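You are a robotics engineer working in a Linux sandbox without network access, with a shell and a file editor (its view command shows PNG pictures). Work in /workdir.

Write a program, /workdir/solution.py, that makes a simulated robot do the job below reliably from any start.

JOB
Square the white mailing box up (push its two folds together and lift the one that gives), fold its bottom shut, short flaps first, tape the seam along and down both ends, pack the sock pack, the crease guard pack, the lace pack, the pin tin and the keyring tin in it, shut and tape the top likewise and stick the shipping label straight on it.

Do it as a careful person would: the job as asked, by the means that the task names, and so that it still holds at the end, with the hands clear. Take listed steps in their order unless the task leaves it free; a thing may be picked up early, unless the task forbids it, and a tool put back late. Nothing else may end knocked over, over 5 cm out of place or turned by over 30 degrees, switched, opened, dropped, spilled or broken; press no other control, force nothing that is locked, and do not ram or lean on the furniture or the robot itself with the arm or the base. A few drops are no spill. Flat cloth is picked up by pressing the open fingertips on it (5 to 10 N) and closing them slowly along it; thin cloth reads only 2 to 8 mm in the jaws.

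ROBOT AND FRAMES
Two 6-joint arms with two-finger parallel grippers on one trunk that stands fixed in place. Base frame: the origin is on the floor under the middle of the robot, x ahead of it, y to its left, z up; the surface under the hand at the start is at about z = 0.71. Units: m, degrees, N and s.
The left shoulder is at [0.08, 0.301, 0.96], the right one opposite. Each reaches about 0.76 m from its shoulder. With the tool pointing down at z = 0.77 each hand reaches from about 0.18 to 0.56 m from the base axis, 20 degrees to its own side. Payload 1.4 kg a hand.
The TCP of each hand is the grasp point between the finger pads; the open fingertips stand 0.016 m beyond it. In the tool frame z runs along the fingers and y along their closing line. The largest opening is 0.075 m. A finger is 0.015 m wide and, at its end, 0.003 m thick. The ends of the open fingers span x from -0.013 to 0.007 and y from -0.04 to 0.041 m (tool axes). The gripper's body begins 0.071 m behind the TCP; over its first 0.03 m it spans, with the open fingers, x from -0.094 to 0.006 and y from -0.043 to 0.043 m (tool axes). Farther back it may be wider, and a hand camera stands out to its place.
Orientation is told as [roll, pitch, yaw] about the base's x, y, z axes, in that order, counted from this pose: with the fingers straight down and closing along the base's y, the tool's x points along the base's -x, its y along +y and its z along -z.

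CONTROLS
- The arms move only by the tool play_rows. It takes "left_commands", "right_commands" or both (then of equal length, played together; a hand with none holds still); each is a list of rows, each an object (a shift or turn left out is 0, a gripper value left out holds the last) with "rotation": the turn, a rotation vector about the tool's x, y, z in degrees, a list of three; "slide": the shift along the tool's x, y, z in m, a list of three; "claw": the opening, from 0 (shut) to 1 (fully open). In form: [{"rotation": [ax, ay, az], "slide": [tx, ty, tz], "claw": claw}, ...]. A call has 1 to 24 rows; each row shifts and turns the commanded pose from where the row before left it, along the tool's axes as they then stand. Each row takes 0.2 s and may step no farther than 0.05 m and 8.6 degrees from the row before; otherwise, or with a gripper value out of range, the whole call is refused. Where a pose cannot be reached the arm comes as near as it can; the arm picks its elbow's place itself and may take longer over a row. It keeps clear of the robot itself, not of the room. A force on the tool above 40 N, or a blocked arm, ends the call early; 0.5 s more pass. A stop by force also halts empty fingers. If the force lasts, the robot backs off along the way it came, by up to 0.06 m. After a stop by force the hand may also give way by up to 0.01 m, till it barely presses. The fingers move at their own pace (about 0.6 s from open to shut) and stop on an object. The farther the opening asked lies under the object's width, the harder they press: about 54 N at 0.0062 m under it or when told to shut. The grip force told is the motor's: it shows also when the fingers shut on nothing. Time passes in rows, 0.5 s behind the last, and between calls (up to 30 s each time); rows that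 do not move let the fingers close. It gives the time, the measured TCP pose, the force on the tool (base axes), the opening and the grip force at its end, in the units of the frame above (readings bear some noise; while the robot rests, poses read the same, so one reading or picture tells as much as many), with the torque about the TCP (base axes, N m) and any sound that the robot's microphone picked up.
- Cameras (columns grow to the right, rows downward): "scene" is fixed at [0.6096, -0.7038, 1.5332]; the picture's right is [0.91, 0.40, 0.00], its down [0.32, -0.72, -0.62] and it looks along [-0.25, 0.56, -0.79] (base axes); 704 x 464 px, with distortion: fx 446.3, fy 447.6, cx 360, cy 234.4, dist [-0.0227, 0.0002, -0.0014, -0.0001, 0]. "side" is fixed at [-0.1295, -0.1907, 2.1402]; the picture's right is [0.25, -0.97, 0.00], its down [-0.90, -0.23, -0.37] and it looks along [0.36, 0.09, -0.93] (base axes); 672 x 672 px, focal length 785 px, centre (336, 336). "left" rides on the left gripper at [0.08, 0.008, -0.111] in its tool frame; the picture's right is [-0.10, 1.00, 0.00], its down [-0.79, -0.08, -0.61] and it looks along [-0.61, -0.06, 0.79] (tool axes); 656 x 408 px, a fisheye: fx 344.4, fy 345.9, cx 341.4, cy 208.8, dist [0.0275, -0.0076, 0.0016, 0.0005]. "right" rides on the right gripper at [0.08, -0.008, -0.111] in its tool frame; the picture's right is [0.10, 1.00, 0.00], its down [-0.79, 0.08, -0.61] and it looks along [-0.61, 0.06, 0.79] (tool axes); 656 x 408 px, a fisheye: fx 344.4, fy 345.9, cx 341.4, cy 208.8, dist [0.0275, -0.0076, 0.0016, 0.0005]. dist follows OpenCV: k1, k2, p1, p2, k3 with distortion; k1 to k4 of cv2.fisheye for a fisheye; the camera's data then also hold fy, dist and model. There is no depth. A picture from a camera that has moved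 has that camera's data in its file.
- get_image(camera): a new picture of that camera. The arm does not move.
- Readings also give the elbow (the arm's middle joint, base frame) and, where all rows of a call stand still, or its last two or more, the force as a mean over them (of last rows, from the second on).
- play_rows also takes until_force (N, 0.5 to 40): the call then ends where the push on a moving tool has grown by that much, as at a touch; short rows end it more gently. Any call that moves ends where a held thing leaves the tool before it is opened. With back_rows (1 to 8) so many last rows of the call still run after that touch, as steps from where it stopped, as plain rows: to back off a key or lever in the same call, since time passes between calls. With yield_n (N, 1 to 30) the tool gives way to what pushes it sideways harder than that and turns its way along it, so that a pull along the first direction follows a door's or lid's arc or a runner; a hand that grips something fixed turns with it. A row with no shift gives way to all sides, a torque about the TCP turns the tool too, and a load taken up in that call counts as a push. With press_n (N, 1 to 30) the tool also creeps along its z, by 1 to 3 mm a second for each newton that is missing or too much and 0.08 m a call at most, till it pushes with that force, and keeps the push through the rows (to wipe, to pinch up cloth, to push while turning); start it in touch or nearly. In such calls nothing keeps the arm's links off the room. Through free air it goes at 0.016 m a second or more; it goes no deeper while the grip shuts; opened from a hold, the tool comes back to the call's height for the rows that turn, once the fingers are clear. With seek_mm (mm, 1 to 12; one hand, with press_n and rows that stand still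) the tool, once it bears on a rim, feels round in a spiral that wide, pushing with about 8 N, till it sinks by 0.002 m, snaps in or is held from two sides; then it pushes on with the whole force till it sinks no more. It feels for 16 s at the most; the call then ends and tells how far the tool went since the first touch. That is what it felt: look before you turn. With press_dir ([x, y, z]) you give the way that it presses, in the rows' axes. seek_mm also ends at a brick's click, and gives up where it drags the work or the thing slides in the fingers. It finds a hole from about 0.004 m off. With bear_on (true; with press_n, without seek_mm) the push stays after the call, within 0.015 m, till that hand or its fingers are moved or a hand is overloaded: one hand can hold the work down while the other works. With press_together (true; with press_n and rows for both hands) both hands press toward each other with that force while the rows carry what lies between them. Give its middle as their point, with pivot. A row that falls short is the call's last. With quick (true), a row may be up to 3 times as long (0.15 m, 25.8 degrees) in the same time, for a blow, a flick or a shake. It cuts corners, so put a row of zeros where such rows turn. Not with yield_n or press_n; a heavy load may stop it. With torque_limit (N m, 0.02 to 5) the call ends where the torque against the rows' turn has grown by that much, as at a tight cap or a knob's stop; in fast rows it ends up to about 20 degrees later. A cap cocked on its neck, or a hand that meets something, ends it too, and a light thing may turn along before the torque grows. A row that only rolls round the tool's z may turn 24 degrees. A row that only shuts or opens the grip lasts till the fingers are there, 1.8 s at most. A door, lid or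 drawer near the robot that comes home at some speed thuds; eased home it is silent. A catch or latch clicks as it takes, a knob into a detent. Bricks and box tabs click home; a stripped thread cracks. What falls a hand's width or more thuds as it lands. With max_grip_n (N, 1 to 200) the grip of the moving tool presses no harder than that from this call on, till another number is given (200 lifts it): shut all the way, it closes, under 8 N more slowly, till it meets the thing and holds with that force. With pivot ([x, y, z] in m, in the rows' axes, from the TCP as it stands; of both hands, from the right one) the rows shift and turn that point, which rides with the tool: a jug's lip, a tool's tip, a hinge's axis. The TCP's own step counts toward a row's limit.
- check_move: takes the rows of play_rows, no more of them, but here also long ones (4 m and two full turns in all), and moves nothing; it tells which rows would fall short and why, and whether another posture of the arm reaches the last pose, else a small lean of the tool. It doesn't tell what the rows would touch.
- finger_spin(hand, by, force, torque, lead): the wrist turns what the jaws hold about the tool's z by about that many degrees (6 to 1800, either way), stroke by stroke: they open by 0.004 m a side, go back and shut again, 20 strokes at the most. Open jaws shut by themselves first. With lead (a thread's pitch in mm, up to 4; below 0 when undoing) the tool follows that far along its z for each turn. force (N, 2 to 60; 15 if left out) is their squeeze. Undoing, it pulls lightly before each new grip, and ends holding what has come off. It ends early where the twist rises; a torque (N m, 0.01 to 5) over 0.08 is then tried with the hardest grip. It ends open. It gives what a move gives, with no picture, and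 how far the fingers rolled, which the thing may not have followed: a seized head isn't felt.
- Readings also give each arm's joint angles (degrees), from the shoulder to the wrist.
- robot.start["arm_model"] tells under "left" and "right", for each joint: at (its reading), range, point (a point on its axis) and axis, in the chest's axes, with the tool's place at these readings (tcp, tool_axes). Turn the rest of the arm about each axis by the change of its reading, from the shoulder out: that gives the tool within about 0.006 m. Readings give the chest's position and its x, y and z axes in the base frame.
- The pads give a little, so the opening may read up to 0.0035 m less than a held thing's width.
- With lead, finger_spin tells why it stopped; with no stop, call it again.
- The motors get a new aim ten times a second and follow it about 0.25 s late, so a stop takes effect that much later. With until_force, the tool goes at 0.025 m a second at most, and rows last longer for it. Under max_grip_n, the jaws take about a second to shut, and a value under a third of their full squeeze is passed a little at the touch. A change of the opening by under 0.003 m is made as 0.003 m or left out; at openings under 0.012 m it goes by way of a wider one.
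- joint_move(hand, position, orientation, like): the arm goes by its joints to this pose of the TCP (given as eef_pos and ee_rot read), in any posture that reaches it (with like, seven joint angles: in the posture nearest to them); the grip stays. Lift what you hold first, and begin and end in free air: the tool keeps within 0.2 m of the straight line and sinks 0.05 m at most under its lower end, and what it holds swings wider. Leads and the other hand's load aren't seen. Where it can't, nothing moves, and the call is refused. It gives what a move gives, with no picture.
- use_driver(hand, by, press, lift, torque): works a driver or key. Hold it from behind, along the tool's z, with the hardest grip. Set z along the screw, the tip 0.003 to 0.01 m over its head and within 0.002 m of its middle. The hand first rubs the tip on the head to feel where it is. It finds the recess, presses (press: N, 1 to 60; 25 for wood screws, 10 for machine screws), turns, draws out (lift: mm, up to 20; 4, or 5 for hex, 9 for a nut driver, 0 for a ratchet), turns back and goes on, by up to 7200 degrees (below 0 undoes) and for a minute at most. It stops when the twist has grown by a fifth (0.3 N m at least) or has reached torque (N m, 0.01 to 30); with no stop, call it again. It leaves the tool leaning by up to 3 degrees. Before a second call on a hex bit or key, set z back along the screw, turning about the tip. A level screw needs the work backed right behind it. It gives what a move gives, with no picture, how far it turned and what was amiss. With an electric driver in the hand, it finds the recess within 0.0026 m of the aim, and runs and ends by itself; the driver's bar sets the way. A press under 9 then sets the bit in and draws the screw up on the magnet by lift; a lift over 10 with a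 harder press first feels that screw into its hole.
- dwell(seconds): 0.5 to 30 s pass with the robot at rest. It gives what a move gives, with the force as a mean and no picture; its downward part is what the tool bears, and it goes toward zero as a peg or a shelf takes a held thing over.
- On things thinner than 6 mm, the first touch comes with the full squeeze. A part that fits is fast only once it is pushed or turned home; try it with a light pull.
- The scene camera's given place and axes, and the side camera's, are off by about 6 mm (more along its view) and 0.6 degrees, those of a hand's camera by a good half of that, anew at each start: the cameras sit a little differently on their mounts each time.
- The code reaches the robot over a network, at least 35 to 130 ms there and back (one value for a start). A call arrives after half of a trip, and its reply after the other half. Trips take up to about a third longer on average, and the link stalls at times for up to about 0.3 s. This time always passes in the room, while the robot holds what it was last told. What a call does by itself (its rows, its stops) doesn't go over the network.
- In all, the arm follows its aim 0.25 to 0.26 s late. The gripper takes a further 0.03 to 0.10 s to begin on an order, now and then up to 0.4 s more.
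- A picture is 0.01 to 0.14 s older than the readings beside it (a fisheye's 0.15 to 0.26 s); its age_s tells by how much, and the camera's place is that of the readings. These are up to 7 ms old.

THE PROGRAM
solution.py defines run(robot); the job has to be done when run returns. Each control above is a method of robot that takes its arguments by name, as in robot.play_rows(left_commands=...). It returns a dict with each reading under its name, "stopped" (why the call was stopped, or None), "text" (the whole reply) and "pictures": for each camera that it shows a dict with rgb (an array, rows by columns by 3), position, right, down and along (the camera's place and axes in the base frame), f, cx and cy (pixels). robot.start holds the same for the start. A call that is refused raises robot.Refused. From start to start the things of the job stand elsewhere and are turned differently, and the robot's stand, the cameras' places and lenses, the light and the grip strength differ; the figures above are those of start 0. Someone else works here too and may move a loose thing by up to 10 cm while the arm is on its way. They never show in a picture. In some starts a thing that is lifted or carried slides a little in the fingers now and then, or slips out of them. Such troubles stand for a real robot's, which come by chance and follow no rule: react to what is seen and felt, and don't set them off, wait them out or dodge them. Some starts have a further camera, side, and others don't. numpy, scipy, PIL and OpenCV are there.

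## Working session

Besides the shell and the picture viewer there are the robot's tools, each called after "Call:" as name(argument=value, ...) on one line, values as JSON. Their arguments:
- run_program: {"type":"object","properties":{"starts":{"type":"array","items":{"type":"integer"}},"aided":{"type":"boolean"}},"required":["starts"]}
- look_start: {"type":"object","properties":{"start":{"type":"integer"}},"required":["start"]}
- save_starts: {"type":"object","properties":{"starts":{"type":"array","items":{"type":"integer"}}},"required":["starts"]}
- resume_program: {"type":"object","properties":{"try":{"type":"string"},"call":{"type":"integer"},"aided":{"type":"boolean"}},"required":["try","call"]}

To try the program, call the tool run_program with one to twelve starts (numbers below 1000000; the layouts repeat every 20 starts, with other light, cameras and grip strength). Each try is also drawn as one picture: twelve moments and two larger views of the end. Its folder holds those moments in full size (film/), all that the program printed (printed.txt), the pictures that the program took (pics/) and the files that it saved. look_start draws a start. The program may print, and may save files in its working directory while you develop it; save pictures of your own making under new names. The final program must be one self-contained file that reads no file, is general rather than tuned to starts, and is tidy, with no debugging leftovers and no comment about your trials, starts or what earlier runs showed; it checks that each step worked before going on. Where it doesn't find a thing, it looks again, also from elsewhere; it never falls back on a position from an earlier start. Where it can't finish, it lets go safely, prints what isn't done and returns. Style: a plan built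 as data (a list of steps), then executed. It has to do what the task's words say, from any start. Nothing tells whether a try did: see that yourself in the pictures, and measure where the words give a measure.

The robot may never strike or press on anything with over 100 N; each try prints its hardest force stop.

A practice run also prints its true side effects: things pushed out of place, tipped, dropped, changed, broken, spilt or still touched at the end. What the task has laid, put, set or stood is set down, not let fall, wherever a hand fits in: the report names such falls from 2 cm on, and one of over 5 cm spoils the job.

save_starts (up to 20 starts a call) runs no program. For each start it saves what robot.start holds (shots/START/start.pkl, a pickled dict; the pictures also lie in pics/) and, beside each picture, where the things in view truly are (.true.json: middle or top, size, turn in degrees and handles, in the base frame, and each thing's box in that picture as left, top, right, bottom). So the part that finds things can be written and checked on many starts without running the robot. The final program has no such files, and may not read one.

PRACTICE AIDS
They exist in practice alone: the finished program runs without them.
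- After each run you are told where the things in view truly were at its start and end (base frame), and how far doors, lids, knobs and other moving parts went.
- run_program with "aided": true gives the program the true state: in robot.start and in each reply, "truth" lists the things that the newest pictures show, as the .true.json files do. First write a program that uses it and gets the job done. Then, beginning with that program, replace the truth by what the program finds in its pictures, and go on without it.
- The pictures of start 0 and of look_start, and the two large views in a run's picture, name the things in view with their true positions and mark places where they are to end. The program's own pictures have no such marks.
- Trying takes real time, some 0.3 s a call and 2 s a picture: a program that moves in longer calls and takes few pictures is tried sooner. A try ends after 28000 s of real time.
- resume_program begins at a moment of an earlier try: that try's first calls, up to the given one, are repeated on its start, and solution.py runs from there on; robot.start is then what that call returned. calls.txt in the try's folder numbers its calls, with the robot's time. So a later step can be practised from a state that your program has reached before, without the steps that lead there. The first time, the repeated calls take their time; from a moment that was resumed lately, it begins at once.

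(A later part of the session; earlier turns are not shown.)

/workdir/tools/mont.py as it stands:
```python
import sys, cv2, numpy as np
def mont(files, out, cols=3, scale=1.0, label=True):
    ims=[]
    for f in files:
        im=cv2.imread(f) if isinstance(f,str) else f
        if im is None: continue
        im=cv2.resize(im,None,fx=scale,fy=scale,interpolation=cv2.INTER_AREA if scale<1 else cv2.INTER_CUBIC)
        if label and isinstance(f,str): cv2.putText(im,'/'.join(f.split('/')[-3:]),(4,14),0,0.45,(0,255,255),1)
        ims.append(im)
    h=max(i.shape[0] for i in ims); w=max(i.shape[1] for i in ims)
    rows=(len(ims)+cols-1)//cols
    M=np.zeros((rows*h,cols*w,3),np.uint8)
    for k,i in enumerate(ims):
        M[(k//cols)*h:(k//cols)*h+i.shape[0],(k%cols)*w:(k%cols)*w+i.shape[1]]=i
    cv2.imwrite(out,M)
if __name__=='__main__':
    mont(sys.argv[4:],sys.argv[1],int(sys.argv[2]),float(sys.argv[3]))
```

View /workdir/view/a.png

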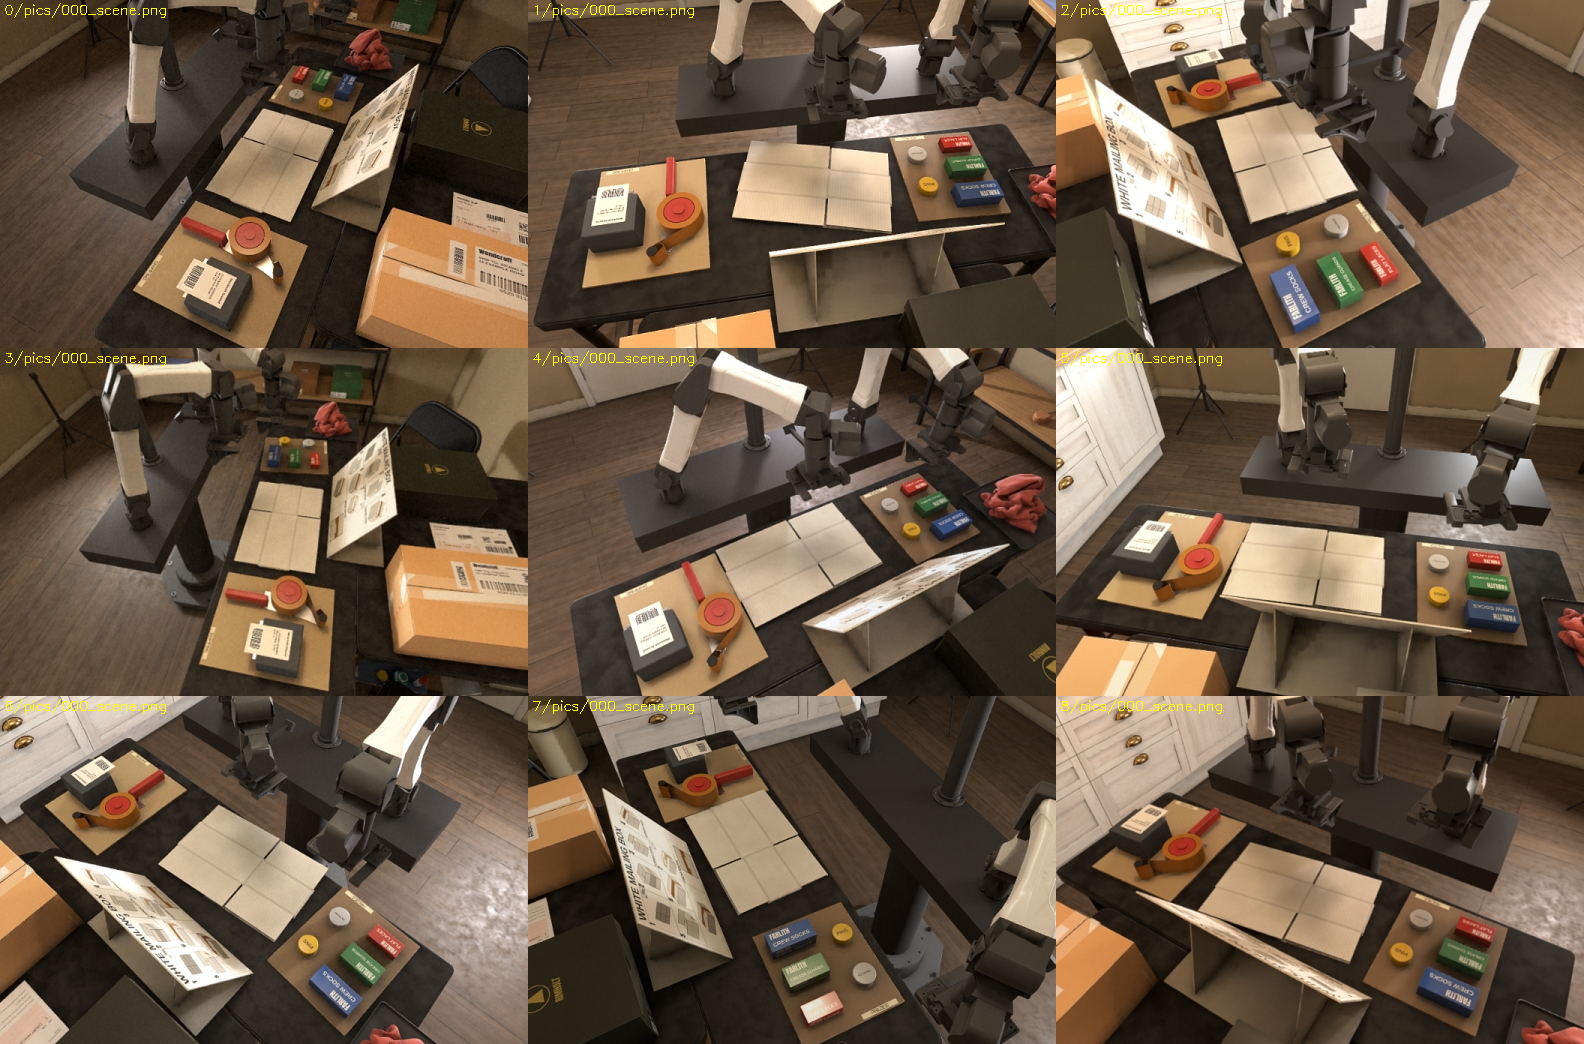

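```bash
cd /workdir; python3 tools/mont.py view/a.png 4 0.62 shots/{9,10,11,12,13,14,15,16,17,18,19}/pics/000_scene.png
python3 - <<'E'
import json,pickle,glob
for s in [16]:
    T={}
    for f in glob.glob(f'shots/{s}/pics/*.true.json'):
        for t in json.load(open(f))['things']: T[t['name']]=t
    for n,t in T.items():
        t.pop('box',0);print(t)
names=set()
for f in glob.glob(f'shots/*/pics/*.true.json'):
    for t in json.load(open(f))['things']: names.add(t['name'])
print(names)
for s in range(20):
    st=pickle.load(open(f'shots/{s}/start.pkl','rb'))
    print(s,[(c,p['rgb'].shape,p['f'],np.round(p['position'],2).tolist()) for c,p in st['pictures'].items() if c in('scene','side')] if (np:=__import__('numpy')) else 0, st['pictures']['left']['f'],st['pictures']['left']['rgb'].shape)
E
```

```text
{'name': 'white mailing box', 'centre': [0.335, 0.085, 0.712], 'size': [0.24, 0.101, 0.004], 'yaw': -90.0, 'tilt': 0, 'foot_top_z': [0.71, 0.713]}
{'name': 'sock pack', 'centre': [0.445, 0.42, 0.735], 'size': [0.115, 0.052, 0.038], 'yaw': -90.0, 'tilt': 0, 'foot_top_z': [0.716, 0.754]}
{'name': 'white mailing box inside', 'top': [0.29, 0.085, 0.798], 'size': [0.228, 0.158], 'yaw': -90.0}
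{'name': 'crease guard pack', 'centre': [0.35, 0.425, 0.733], 'size': [0.1, 0.05, 0.034], 'yaw': -90.0, 'tilt': 0, 'foot_top_z': [0.716, 0.75]}
{'name': 'lace pack', 'centre': [0.26, 0.43, 0.729], 'size': [0.085, 0.042, 0.026], 'yaw': -90.0, 'tilt': 0, 'foot_top_z': [0.716, 0.742]}
{'name': 'pin tin', 'centre': [0.405, 0.3, 0.729], 'size': [0.05, 0.05, 0.026], 'yaw': -90.0, 'tilt': 0, 'foot_top_z': [0.716, 0.742]}
{'name': 'keyring tin', 'centre': [0.29, 0.305, 0.727], 'size': [0.054, 0.054, 0.022], 'yaw': -90.0, 'tilt': 0, 'foot_top_z': [0.716, 0.738]}
{'name': 'shipping label', 'centre': [0.37, -0.462, 0.791], 'size': [0.076, 0.114, 0.0], 'yaw': -90.0, 'tilt': 0, 'foot_top_z': [0.79, 0.792]}
{'name': 'label feeder', 'centre': [0.396, -0.462, 0.753], 'size': [0.12, 0.118, 0.075], 'yaw': -90.0, 'tilt': 0, 'foot_top_z': [0.716, 0.791]}
{'name': 'red tape gun', 'centre': [0.363, -0.315, 0.745], 'size': [0.307, 0.125, 0.058], 'yaw': 0.0, 'tilt': 0, 'foot_top_z': [0.716, 0.774], 'handles': [[0.27, -0.332, 0.745]]}
{'name': 'tan work board', 'centre': [0.365, -0.39, 0.713], 'size': [0.29, 0.35, 0.006], 'yaw': -90.0, 'tilt': 0, 'foot_top_z': [0.71, 0.716]}
{'name': 'prize board', 'centre': [0.35, 0.375, 0.713], 'size': [0.25, 0.3, 0.006], 'yaw': -90.0, 'tilt': 0, 'foot_top_z': [0.71, 0.716]}
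{'name': 'white mailing box left bottom flap', 'centre': [0.245, 0.12, 0.719], 'handles': [[0.21, 0.093, 0.72]], 'moves': 'turns', 'axis': [0.0, -1.0, 0.03], 'pivot': [0.288, 0.12, 0.719], 'now': 0.0, 'shut_open': [90.0, 0.0]}
{'name': 'white mailing box left wall', 'centre': [0.335, 0.12, 0.719], 'moves': 'turns', 'axis': [-1.0, 0.0, 0.0], 'pivot': [0.335, 0.035, 0.72], 'now': 2.0, 'shut_open': [90.0, 0.0]}
{'name': 'white mailing box right top flap', 'centre': [0.425, -0.12, 0.715], 'handles': [[0.46, -0.12, 0.715]], 'moves': 'turns', 'axis': [0.0, -1.0, 0.03], 'pivot': [0.382, -0.12, 0.715], 'now': -0.0, 'shut_open': [90.0, 0.0]}
{'name': 'white mailing box right wall', 'centre': [0.335, -0.12, 0.715], 'moves': 'turns', 'axis': [-1.0, 0.0, 0.0], 'pivot': [0.335, -0.035, 0.713], 'now': 2.0, 'shut_open': [90.0, 0.0]}
{'keyring tin', 'tan work board', 'shipping label', 'pin tin', 'red t-shirt', 'red tape gun', 'white mailing box back wall', 'sock pack', 'white mailing box left bottom flap', 'white mailing box right wall', 'lace pack', 'white mailing box right bottom flap', 'white mailing box left top flap', 'white mailing box', 'prize board', 'label feeder', 'white mailing box right top flap', 'white mailing box back bottom flap', 'white mailing box front bottom flap', 'white mailing box back top flap', 'white mailing box front top flap', 'white mailing box inside', 'white mailing box left wall', 'crease guard pack'}
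0 [('scene', (464, 704, 3), 446.3, [0.61, -0.7, 1.53]), ('side', (672, 672, 3), 784.8, [-0.13, -0.19, 2.14])] 344.4 (408, 656, 3)
1 [('scene', (464, 704, 3), 531.1, [0.98, -0.24, 1.57]), ('side', (672, 672, 3), 923.2, [-0.23, -0.94, 1.81])] 344.4 (408, 656, 3)
2 [('scene', (464, 704, 3), 508.2, [0.55, 0.75, 1.42]), ('side', (672, 672, 3), 923.2, [-0.19, 1.0, 1.61])] 344.4 (408, 656, 3)
3 [('scene', (464, 704, 3), 387.8, [0.57, -0.79, 1.56]), ('side', (672, 672, 3), 689.2, [-0.03, -0.8, 1.4])] 344.4 (408, 656, 3)
4 [('scene', (464, 704, 3), 490.3, [0.86, -0.33, 1.59]), ('side', (672, 672, 3), 923.2, [-0.29, -1.07, 2.14])] 344.4 (408, 656, 3)
5 [('scene', (464, 704, 3), 505.7, [1.02, -0.03, 1.51]), ('side', (672, 672, 3), 923.2, [-0.55, -1.37, 1.82])] 344.4 (408, 656, 3)
6 [('scene', (464, 704, 3), 518.1, [0.8, 0.52, 1.64]), ('side', (672, 672, 3), 923.2, [-0.02, -1.12, 1.59])] 344.4 (408, 656, 3)
7 [('scene', (464, 704, 3), 564.0, [0.72, 0.62, 1.62]), ('side', (672, 672, 3), 639.0, [-0.11, 0.49, 1.62])] 344.4 (408, 656, 3)
8 [('scene', (464, 704, 3), 532.6, [0.9, 0.41, 1.52]), ('side', (672, 672, 3), 578.6, [0.05, -0.08, 1.85])] 344.4 (408, 656, 3)
9 [('scene', (464, 704, 3), 584.2, [0.97, 0.58, 1.42]), ('side', (672, 672, 3), 923.2, [-0.71, -1.03, 1.82])] 344.4 (408, 656, 3)
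10 [('scene', (464, 704, 3), 566.5, [0.04, -0.9, 1.51]), ('side', (672, 672, 3), 768.5, [0.61, 0.72, 1.47])] 344.4 (408, 656, 3)
11 [('scene', (464, 704, 3), 479.5, [0.11, -0.66, 1.65]), ('side', (672, 672, 3), 573.4, [1.09, 0.27, 1.65])] 344.4 (408, 656, 3)
12 [('scene', (464, 704, 3), 305.9, [0.02, 0.0, 1.48]), ('side', (672, 672, 3), 543.9, [0.79, 0.51, 1.51])] 344.4 (408, 656, 3)
13 [('scene', (464, 704, 3), 588.3, [0.88, 0.44, 1.38]), ('side', (672, 672, 3), 640.3, [-0.31, -0.76, 1.38])] 344.4 (408, 656, 3)
14 [('scene', (464, 704, 3), 500.6, [1.01, -0.15, 1.53]), ('side', (672, 672, 3), 672.1, [-0.06, -0.82, 1.53])] 344.4 (408, 656, 3)
15 [('scene', (464, 704, 3), 610.9, [-0.1, -0.8, 1.4]), ('side', (672, 672, 3), 793.7, [0.84, 0.67, 1.4])] 344.4 (408, 656, 3)
16 [('scene', (464, 704, 3), 589.6, [-0.17, -0.47, 1.62]), ('side', (672, 672, 3), 923.2, [-0.51, -0.82, 2.19])] 344.4 (408, 656, 3)
17 [('scene', (464, 704, 3), 542.9, [0.99, 0.4, 1.56]), ('side', (672, 672, 3), 923.2, [-0.23, -1.07, 2.09])] 344.4 (408, 656, 3)
18 [('scene', (464, 704, 3), 569.2, [0.98, 0.44, 1.48]), ('side', (672, 672, 3), 923.2, [-0.37, -0.92, 2.14])] 344.4 (408, 656, 3)
19 [('scene', (464, 704, 3), 513.4, [0.99, 0.08, 1.59]), ('side', (672, 672, 3), 923.2, [-0.2, 1.1, 2.14])] 344.4 (408, 656, 3)
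```

View /workdir/view/a.png

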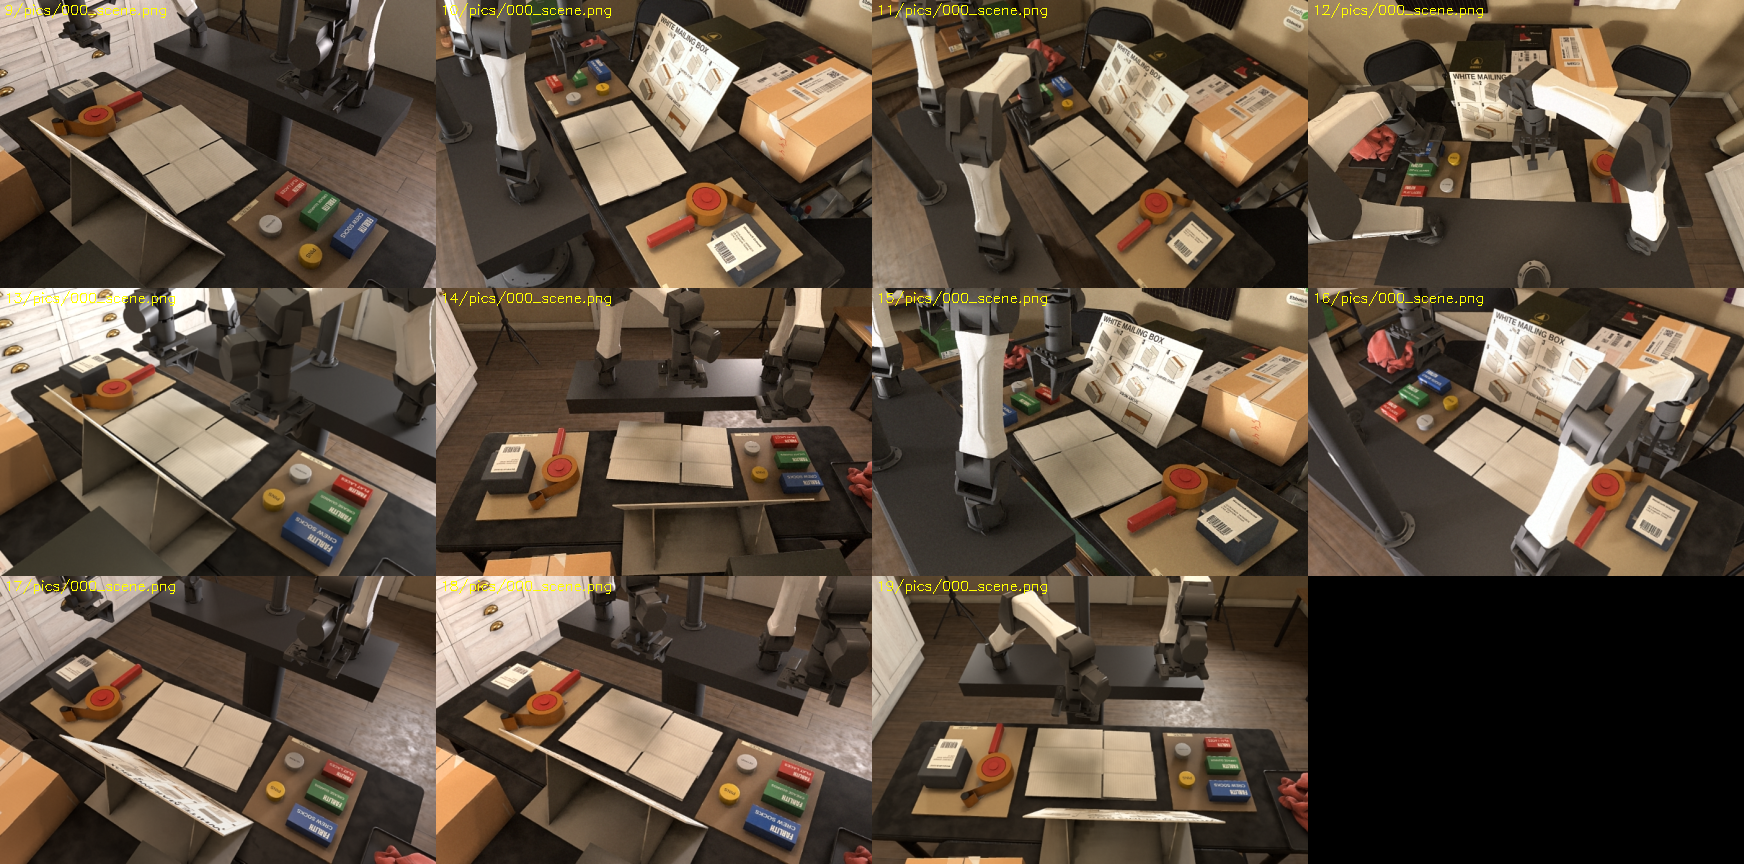

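```bash
cd /workdir; mkdir -p dev; cat > dev/lib0.py <<'E'
import numpy as np, cv2, time, pickle, os, sys
from scipy.spatial.transform import Rotation as Rot
np.set_printoptions(precision=4, suppress=True, linewidth=200)
R0=np.diag([-1.,1,-1])
def rpy(r,p,y): return Rot.from_euler('xyz',[r,p,y],degrees=True).as_matrix()@R0
def torpy(R): return Rot.from_matrix(R@R0).as_euler('xyz',degrees=True)
class Bot:
    def __init__(s,robot):
        s.r=robot; s.last=robot.start; s.cmd={}
        for h in('left','right'): s.cmd[h]=s.pose(h)
    def pose(s,h): return np.array(s.last[h+'_eef_pos']),rpy(*s.last[h+'_ee_rot'])
    def rows(s,a,b,n):
        out=[];p,R=a
        rv=Rot.from_matrix(a[1].T@b[1]).as_rotvec()
        for i in range(1,n+1):
            q=a[0]+(b[0]-a[0])*i/n; Q=a[1]@Rot.from_rotvec(rv*i/n).as_matrix()
            out.append({'slide':(R.T@(q-p)).tolist(),'rotation':np.degrees(rv/n).tolist()}); p,R=q,Q
        return out
    def move(s,step=0.04,claw=None,**t):
        kw={k:t.pop(k) for k in list(t) if k not in('left','right')}
        n=1
        for h,(p,R) in t.items():
            n=max(n,int(np.ceil(np.linalg.norm(np.array(p)-s.cmd[h][0])/step)),int(np.ceil(np.degrees(Rot.from_matrix(s.cmd[h][1].T@R).magnitude())/8)))
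        rows={h:s.rows(s.cmd[h],(np.array(p),R),n) for h,(p,R) in t.items()}
        if claw is not None:
            for h in rows: rows[h][0]['claw']=claw
        for i in range(0,n,24):
            s.last=s.r.play_rows(**{h+'_commands':r[i:i+24] for h,r in rows.items()},**kw)
        for h,(p,R) in t.items():
            s.cmd[h]=(np.array(p,float),R)
            print(h,'cmd',np.array(p),torpy(R).round(1),'got',s.last[h+'_eef_pos'],s.last[h+'_ee_rot'],'F',s.last[h+'_ft_force'],s.last['stopped'],s.last[h+'_joint angles'])
        return s.last
E
cat > dev/e1.py <<'E'
def run(robot):
    b=Bot(robot)
    print(os.getcwd(), os.listdir('.'), sys.argv, os.path.exists('/workdir/dev'))
    print([m for m in dir(robot) if not m.startswith('_')])
    r=b.move(right=([0.27,-0.04,0.98],rpy(0,-20,0)))
    print(r['text']); print(r.keys()); print(r['pictures'].keys())
    r=robot.get_image(camera='right'); print(r['text']); print(r.keys())
    b.move(right=([0.36,-0.04,0.98],rpy(0,-10,0))); robot.get_image(camera='right')
    b.move(right=([0.36,-0.04,1.08],rpy(0,0,0))); robot.get_image(camera='right')
    b.move(right=([0.40,-0.36,0.90],rpy(0,0,0))); robot.get_image(camera='right'); robot.get_image(camera='side')
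    b.move(right=([0.44,-0.36,0.86],rpy(0,20,0))); robot.get_image(camera='right')
    b.move(right=([0.49,-0.36,0.83],rpy(0,10,0))); robot.get_image(camera='right')
    b.move(right=([0.45,-0.30,0.83],rpy(0,0,-90))); robot.get_image(camera='right')
    b.move(right=([0.45,-0.42,0.83],rpy(0,0,-90))); robot.get_image(camera='right')
    b.move(right=([0.35,-0.46,0.85],rpy(0,0,-90))); robot.get_image(camera='right')
    b.move(right=([0.30,-0.51,0.85],rpy(0,0,0))); robot.get_image(camera='right')
    b.move(right=([0.38,-0.51,0.86],rpy(0,0,0))); robot.get_image(camera='right')
    r=robot.check_move(right_commands=[{'slide':[0,0,-0.5]}]); print(r['text']); print(r.keys())
E
cat dev/lib0.py dev/e1.py > solution.py
```

```text
(no output)
```

Call:
run_program(starts=[0], aided=true)

```text
start 0: the program ran to its end; ended at 18 s after 24 calls; force stops 0; side effects: tape board was pushed out of place; prize label feed is still touched; picture: runs/002_start0/film.png
truly, at the start (base frame, m): white mailing box middle [0.335, 0.035, 0.712], turned -90.0 degrees; sock pack middle [0.445, 0.37, 0.735], turned -90.0 degrees; white mailing box inside top [0.29, 0.035, 0.798], turned -90.0 degrees; crease guard pack middle [0.35, 0.375, 0.733], turned -90.0 degrees; lace pack middle [0.26, 0.38, 0.729], turned -90.0 degrees; pin tin middle [0.405, 0.25, 0.729], turned -90.0 degrees; keyring tin middle [0.29, 0.255, 0.727], turned -90.0 degrees; shipping label middle [0.37, -0.512, 0.791], turned -90.0 degrees; prize board middle [0.35, 0.325, 0.713], turned -90.0 degrees; white mailing box back bottom flap middle [0.241, -0.135, 0.722], turned to 0.0 degrees (shut 90.0, open 0.0); white mailing box front bottom flap middle [0.241, 0.035, 0.712],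 turned to 0.0 degrees (shut 90.0, open 0.0); white mailing box left bottom flap middle [0.245, 0.07, 0.719], turned to 0.0 degrees (shut 90.0, open 0.0); white mailing box back wall middle [0.335, -0.135, 0.722], turned to 178.0 degrees (shut 90.0, open 0.0); white mailing box left wall middle [0.335, 0.07, 0.719], turned to 2.0 degrees (shut 90.0, open 0.0); white mailing box right bottom flap middle [0.245, -0.17, 0.715], turned to -0.0 degrees (shut 90.0, open 0.0); white mailing box right wall middle [0.335, -0.17, 0.715], turned to 2.0 degrees (shut 90.0, open 0.0)
truly, at the end (base frame, m): white mailing box middle [0.335, 0.035, 0.712], turned -90.0 degrees; sock pack middle [0.445, 0.37, 0.735], turned -90.0 degrees; white mailing box inside top [0.29, 0.035, 0.798], turned -90.0 degrees; crease guard pack middle [0.35, 0.375, 0.733], turned -90.0 degrees; lace pack middle [0.26, 0.38, 0.729], turned -90.0 degrees; pin tin middle [0.405, 0.25, 0.729], turned -90.0 degrees; keyring tin middle [0.29, 0.255, 0.727], turned -90.0 degrees; shipping label middle [0.354, -0.58, 0.791], turned -88.0 degrees; red tape gun middle [0.31, -0.45, 0.745], turned -4.0 degrees; tan work board middle [0.347, -0.508, 0.713], turned -89.0 degrees; label feeder middle [0.38, -0.579, 0.753], turned -88.0 degrees; prize board middle [0.35, 0.325, 0.713], turned -90.0 degrees; white mailing box right wall middle [0.335, -0.17, 0.715], turned to 2.0 degrees (shut 90.0, open 0.0); white mailing box right top flap middle [0.425, -0.17, 0.715], turned to -0.0 degrees (shut 90.0, open 0.0); white mailing box right bottom flap middle [0.245, -0.17, 0.715], turned to -0.0 degrees (shut 90.0, open 0.0); white mailing box back wall middle [0.335, -0.135, 0.722], turned to 178.0 degrees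 (shut 90.0, open 0.0)
truly, parts that move: white mailing box back bottom flap turns from 90 (shut) to 0 (open) degrees: 0 at the start, 0 to 0 on the way, 0 at the end; white mailing box front bottom flap turns from 90 (shut) to 0 (open) degrees: 0 at the start, 0 to 0 on the way, 0 at the end; white mailing box left bottom flap turns from 90 (shut) to 0 (open) degrees: 0 at the start, 0 to 0 on the way, 0 at the end; white mailing box back wall turns from 90 (shut) to 0 (open) degrees: 178 at the start, 178 to 178 on the way, 178 at the end; white mailing box left wall turns from 90 (shut) to 0 (open) degrees: 2 at the start, 2 to 2 on the way, 2 at the end; white mailing box right bottom flap turns from 90 (shut) to 0 (open) degrees: -0 at the start, -0 to -0 on the way, -0 at the end; white mailing box right wall turns from 90 (shut) to 0 (open) degrees: 2 at the start, 2 to 2 on the way, 2 at the end; white mailing box back top flap turns from 90 (shut) to 0 (open) degrees: 0 at the start, 0 to 0 on the way, 0 at the end
w a turn about the tool's z of: [60.0, -180.0]
chest position: [-0.0001, -0.0001, 0.9599]
chest axes: [[1.0, 0.0, 0.0], [0.0, 1.0, 0.0], [0.0, 0.0, 1.0]]
dict_keys(['stopped', 'text', 'time', 'left_eef_pos', 'left_ee_rot', 'left_ft_force', 'left_ft_torque', 'left_width', 'left_grip_force', 'left_joint angles', 'left_elbow', 'right_eef_pos', 'right_ee_rot', 'right_ft_force', 'right_ft_torque', 'right_width', 'right_grip_force', 'right_joint angles', 'right_elbow', "right joints allow a turn about the tool's z of", 'chest position', 'chest axes', 'truth', 'pictures'])
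dict_keys([])
taken
dict_keys(['stopped', 'text', 'taken', 'truth', 'pictures'])
right cmd [ 0.36 -0.04  0.98] [  0. -10.   0.] got [0.3647, -0.0376, 0.9808] [0.6, -12.7, -1.6] F [-2.3, -3.2, -2.1] None [39.9, 27.8, 0.0, 68.7, 73.6, 97.9, 40.8]
right cmd [ 0.36 -0.04  1.08] [0. 0. 0.] got [0.3657, -0.0342, 1.0142] [1.5, -10.6, -0.6] F [-4.3, -2.2, -1.1] None [39.4, 31.8, 0.0, 54.8, 84.3, 95.6, 39.4]
right cmd [ 0.4  -0.36  0.9 ] [0. 0. 0.] got [0.4172, -0.3589, 0.841] [-0.6, -6.8, -1.6] F [-1.9, 0.6, 1.1] None [-8.6, 29.0, 0.0, 99.6, 44.6, 89.8, -6.9]
right cmd [ 0.44 -0.36  0.86] [ 0. 20.  0.] got [0.4802, -0.3614, 0.7989] [0.5, 8.3, 0.2] F [-3.1, 0.1, -0.2] None [-7.3, 62.9, 0.0, 52.3, 73.1, 90.6, -7.4]
right cmd [ 0.49 -0.36  0.83] [ 0. 10.  0.] got [0.5164, -0.3632, 0.7851] [-0.2, 3.5, 0.3] F [-8.2, 0.5, 0.2] None [-7.0, 69.9, 0.0, 40.3, 73.2, 90.6, -7.3]
right cmd [ 0.45 -0.3   0.83] [  0.   0. -90.] got [0.4742, -0.2995, 0.7639] [5.1, 1.0, -88.6] F [4.9, -0.9, -2.0] None [-6.6, 42.0, 0.0, 99.2, 33.9, 88.3, 82.0]
right cmd [ 0.45 -0.42  0.83] [  0.   0. -90.] got [0.486, -0.4127, 0.7828] [8.8, 0.6, -91.6] F [-3.8, 2.9, 2.3] None [-21.6, 43.9, 0.0, 91.0, 37.0, 86.4, 70.3]
right cmd [ 0.35 -0.46  0.85] [  0.   0. -90.] got [0.4256, -0.4455, 0.7994] [16.3, 3.2, -90.2] F [6.8, 3.0, 6.5] None [-31.9, 32.1, 0.0, 109.6, 25.9, 78.9, 60.0]
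right cmd [ 0.3  -0.51  0.85] [0. 0. 0.] got [0.3393, -0.4594, 0.7908] [10.9, -8.1, -2.8] F [2.9, 11.2, 14.4] None [-32.7, 30.4, 0.0, 111.2, 36.8, 76.5, -30.6]
right cmd [ 0.38 -0.51  0.86] [0. 0. 0.] got [0.3609, -0.4726, 0.7942] [8.7, 2.0, -1.8] F [-6.8, 4.9, 1.5] None [-29.7, 41.0, 0.0, 93.5, 51.4, 83.2, -28.0]
right hand would fall short: row 1 (row 1: joint 4 at its end (1 is at the shoulder); short by 0.269 m and 0.0 degrees; no clear posture reaches the last pose from here)
dict_keys(['stopped', 'text', 'right hand would fall short', 'truth', 'pictures'])
```

```bash
cd /workdir; ls runs runs/002_start0 runs/002_start0/*/; head -c 2500 runs/002_start0/printed.txt; cat runs/002_start0/calls.txt | cut -c1-200
```

```text
runs:
002_start0

runs/002_start0:
calls.txt
film
film.png
pics
printed.txt
solution.py

runs/002_start0/film/:
00_0s.png
01_0s.png
02_6s.png
03_6s.png
04_6s.png
05_11s.png
06_11s.png
07_17s.png
08_17s.png
09_17s.png
10_18s.png
11_18s.png

runs/002_start0/pics/:
000_left.json
000_left.png
000_right.json
000_right.png
000_scene.json
000_scene.png
000_side.json
000_side.png
002_right.json
002_right.png
004_right.json
004_right.png
006_right.json
006_right.png
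009_right.json
009_right.png
010_side.json
010_side.png
012_right.json
012_right.png
014_right.json
014_right.png
017_right.json
017_right.png
019_right.json
019_right.png
021_right.json
021_right.png
024_right.json
024_right.png
026_right.json
026_right.png
['Refused', 'start']
right cmd [ 0.27 -0.04  0.98] [  0. -20.   0.] got [0.2636, -0.0407, 0.9781] [-0.5, -16.8, 1.3] F [2.1, 3.2, 1.7] None [52.8, 9.1, 0.0, 94.2, 66.5, 103.4, 50.4]
time: 1.2
left_eef_pos: [0.331, 0.3231, 0.9827]
left_ee_rot: [0.8, -0.2, -1.2]
left_ft_force: [-0.8, -0.3, 0.0]
left_ft_torque: [-0.01, -0.01, 0.0]
left_width: 0.075
left_grip_force: 0.0
left_joint angles: [-3.6, 9.2, 0.0, 94.0, 76.5, 90.7, -4.9]
left_elbow: [0.1221, 0.304, 1.221]
right_eef_pos: [0.2636, -0.0407, 0.9781]
right_ee_rot: [-0.5, -16.8, 1.3]
right_ft_force: [2.1, 3.2, 1.7]
right_ft_torque: [-0.03, 0.03, 0.04]
right_width: 0.075
right_grip_force: 0.1
right_joint angles: [52.8, 9.1, 0.0, 94.2, 66.5, 103.4, 50.4]
right_elbow: [0.0971, -0.2512, 1.221]
right joints allow a turn about the tool's z of: [60.0, -180.0]
chest position: [-0.0001, -0.0001, 0.9599]
chest axes: [[1.0, 0.0, 0.0], [0.0, 1.0, 0.0], [0.0, 0.0, 1.0]]
dict_keys(['stopped', 'text', 'time', 'left_eef_pos', 'left_ee_rot', 'left_ft_force', 'left_ft_torque', 'left_width', 'left_grip_force', 'left_joint angles', 'left_elbow', 'right_eef_pos', 'right_ee_rot', 'right_ft_force', 'right_ft_torque', 'right_width', 'right_grip_force', 'right_joint angles', 'right_elbow', "right joints allow a turn about the tool's z of", 'chest position', 'chest axes', 'truth', 'pictures'])
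dict_keys([])
taken
dict_keys(['stopped', 'text', 'taken', 'truth', 'pictures'])
right cmd [ 0.36 -0.04  0.98] [  0. -10.   0.] got [0.3647, -0.0376, 0.9808] [0.6, -12.7, -1.6] F [-2.3, -3.2, -2.1] None [39.9, 27.8, 0.0, 68.7, 73.6, 97.9, 40.8]
right cmd [ 0.36 -0.04  1.08] [0. 0. 0.] got [0.3657, -0.0342, 1.0142] [1.5, -10.6, -0.6] F [-4.3, -2.2, -1.1] None [39.4, 31.8, 0.0, 54.8, 84.3, 95.6, 39.4]
right cmd [ 0.4  -0.36  0.9 ] [0. 0. 0.] got [0.4172, -0.3589, 0.841] [-0.6, -6.8, -1.6] F [-1.9, 0.6, 1.1] None [-8.6, 29.0, 0.0, 99.6, 44.6, 89.8, -6.9]
right cmd [ 0.44 -0.36  0.86] [ 0. 20.  0.] got [0.4802, -0.3614, 0.7989] [0.5, 8.3, 0.2] F [-3.1, 0.1, -0.2] None [-7.3, 62.9, 0.0, 52.3, 73.1, 90.6, -7.4]
right cmd [ 0.49 -0.36  0.83] [ 0. 10.  0.] got [0.5164, -0.3632, 0.7851] [-0.2, 3.5, 0.3] F [-8.2, 0.5, 0.2] None [-7.0, 69.9, 0.0, 40.3, 73.2, 90.6, -7.3]
right cmd [ 0.45 -0.3   0.83] [  0.   0. -90.] got [0.4742, -0.2995, 0.7639] [5.1, 1.0, -88.6] F [4.9, -0.9, -2.0] None [-6.6, 42.0, 0.0, 99.2, 33.9, 88.3, 82.0]
right cmd [ 0.45 -0.41 1.2 s play_rows
2 1.3 s get_image
3 2.4 s play_rows
4 2.5 s get_image
5 3.3 s play_rows
6 3.3 s get_image
7 5.9 s play_rows
8 6.0 s get_image
9 6.0 s get_image
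10 7.2 s play_rows
11 7.2 s get_image
12 8.3 s play_rows
13 8.4 s get_image
14 11.5 s play_rows
15 11.6 s get_image
16 12.7 s play_rows
17 12.8 s get_image
18 14.0 s play_rows
19 14.0 s get_image
20 17.0 s play_rows
21 17.1 s get_image
22 18.2 s play_rows
23 18.3 s get_image
24 18.4 s check_move
```

View /workdir/runs/002_start0/film.png

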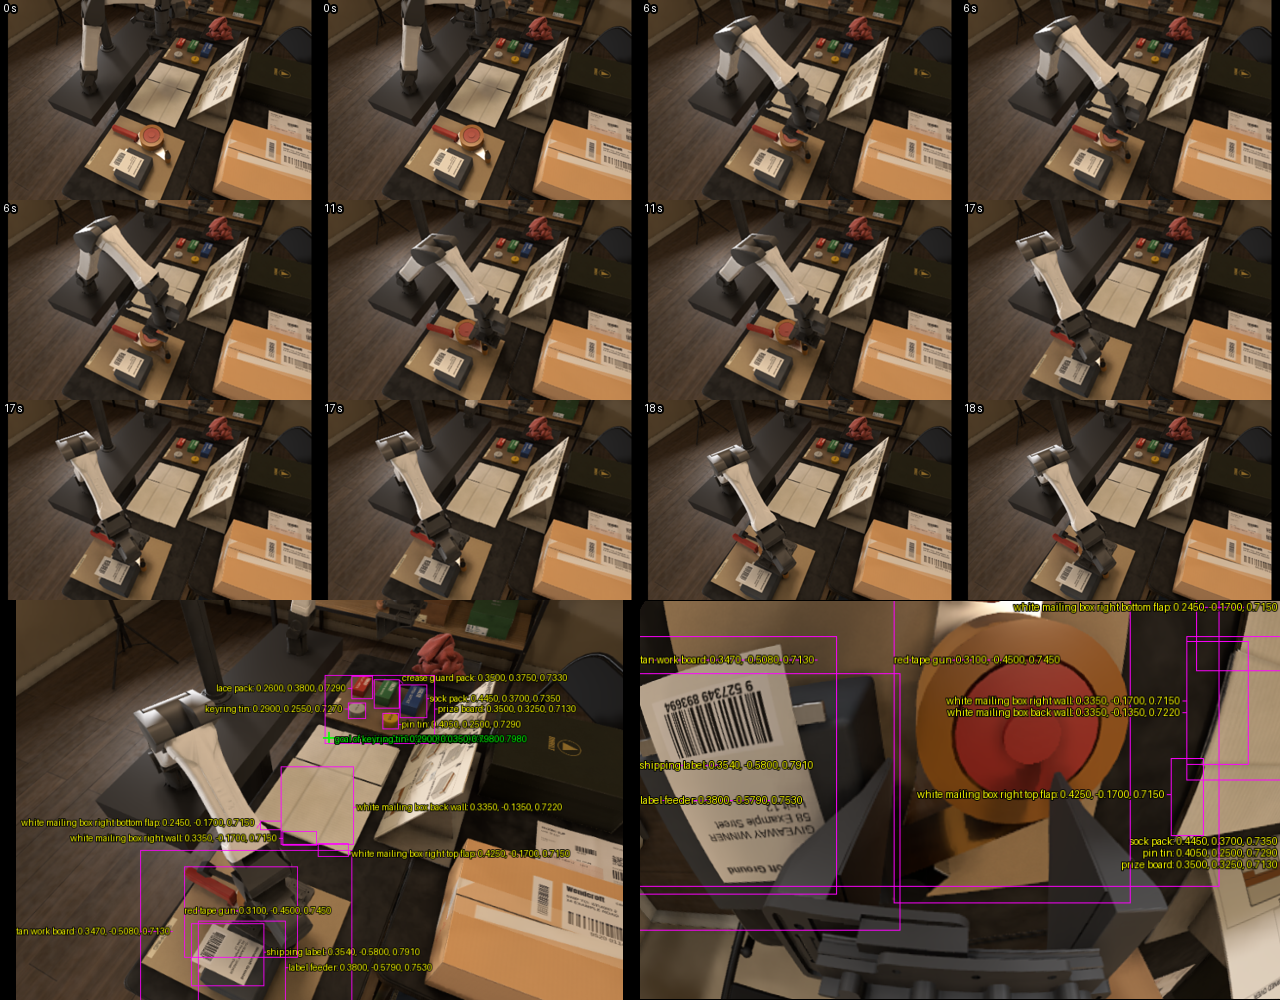

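```bash
cd /workdir; python3 - <<'E'
import cv2,sys
sys.path.insert(0,'tools')
from mont import mont
p='runs/002_start0/pics/'
mont([cv2.rotate(cv2.imread(p+f'{n:03d}_right.png'),cv2.ROTATE_180) for n in (2,4,6,9,12,14)],'view/a.png',2,1.4)
mont([cv2.rotate(cv2.imread(p+f'{n:03d}_right.png'),cv2.ROTATE_180) for n in (17,19,21,24)],'view/b.png',2,1.2)
E
```

```text
(no output)
```

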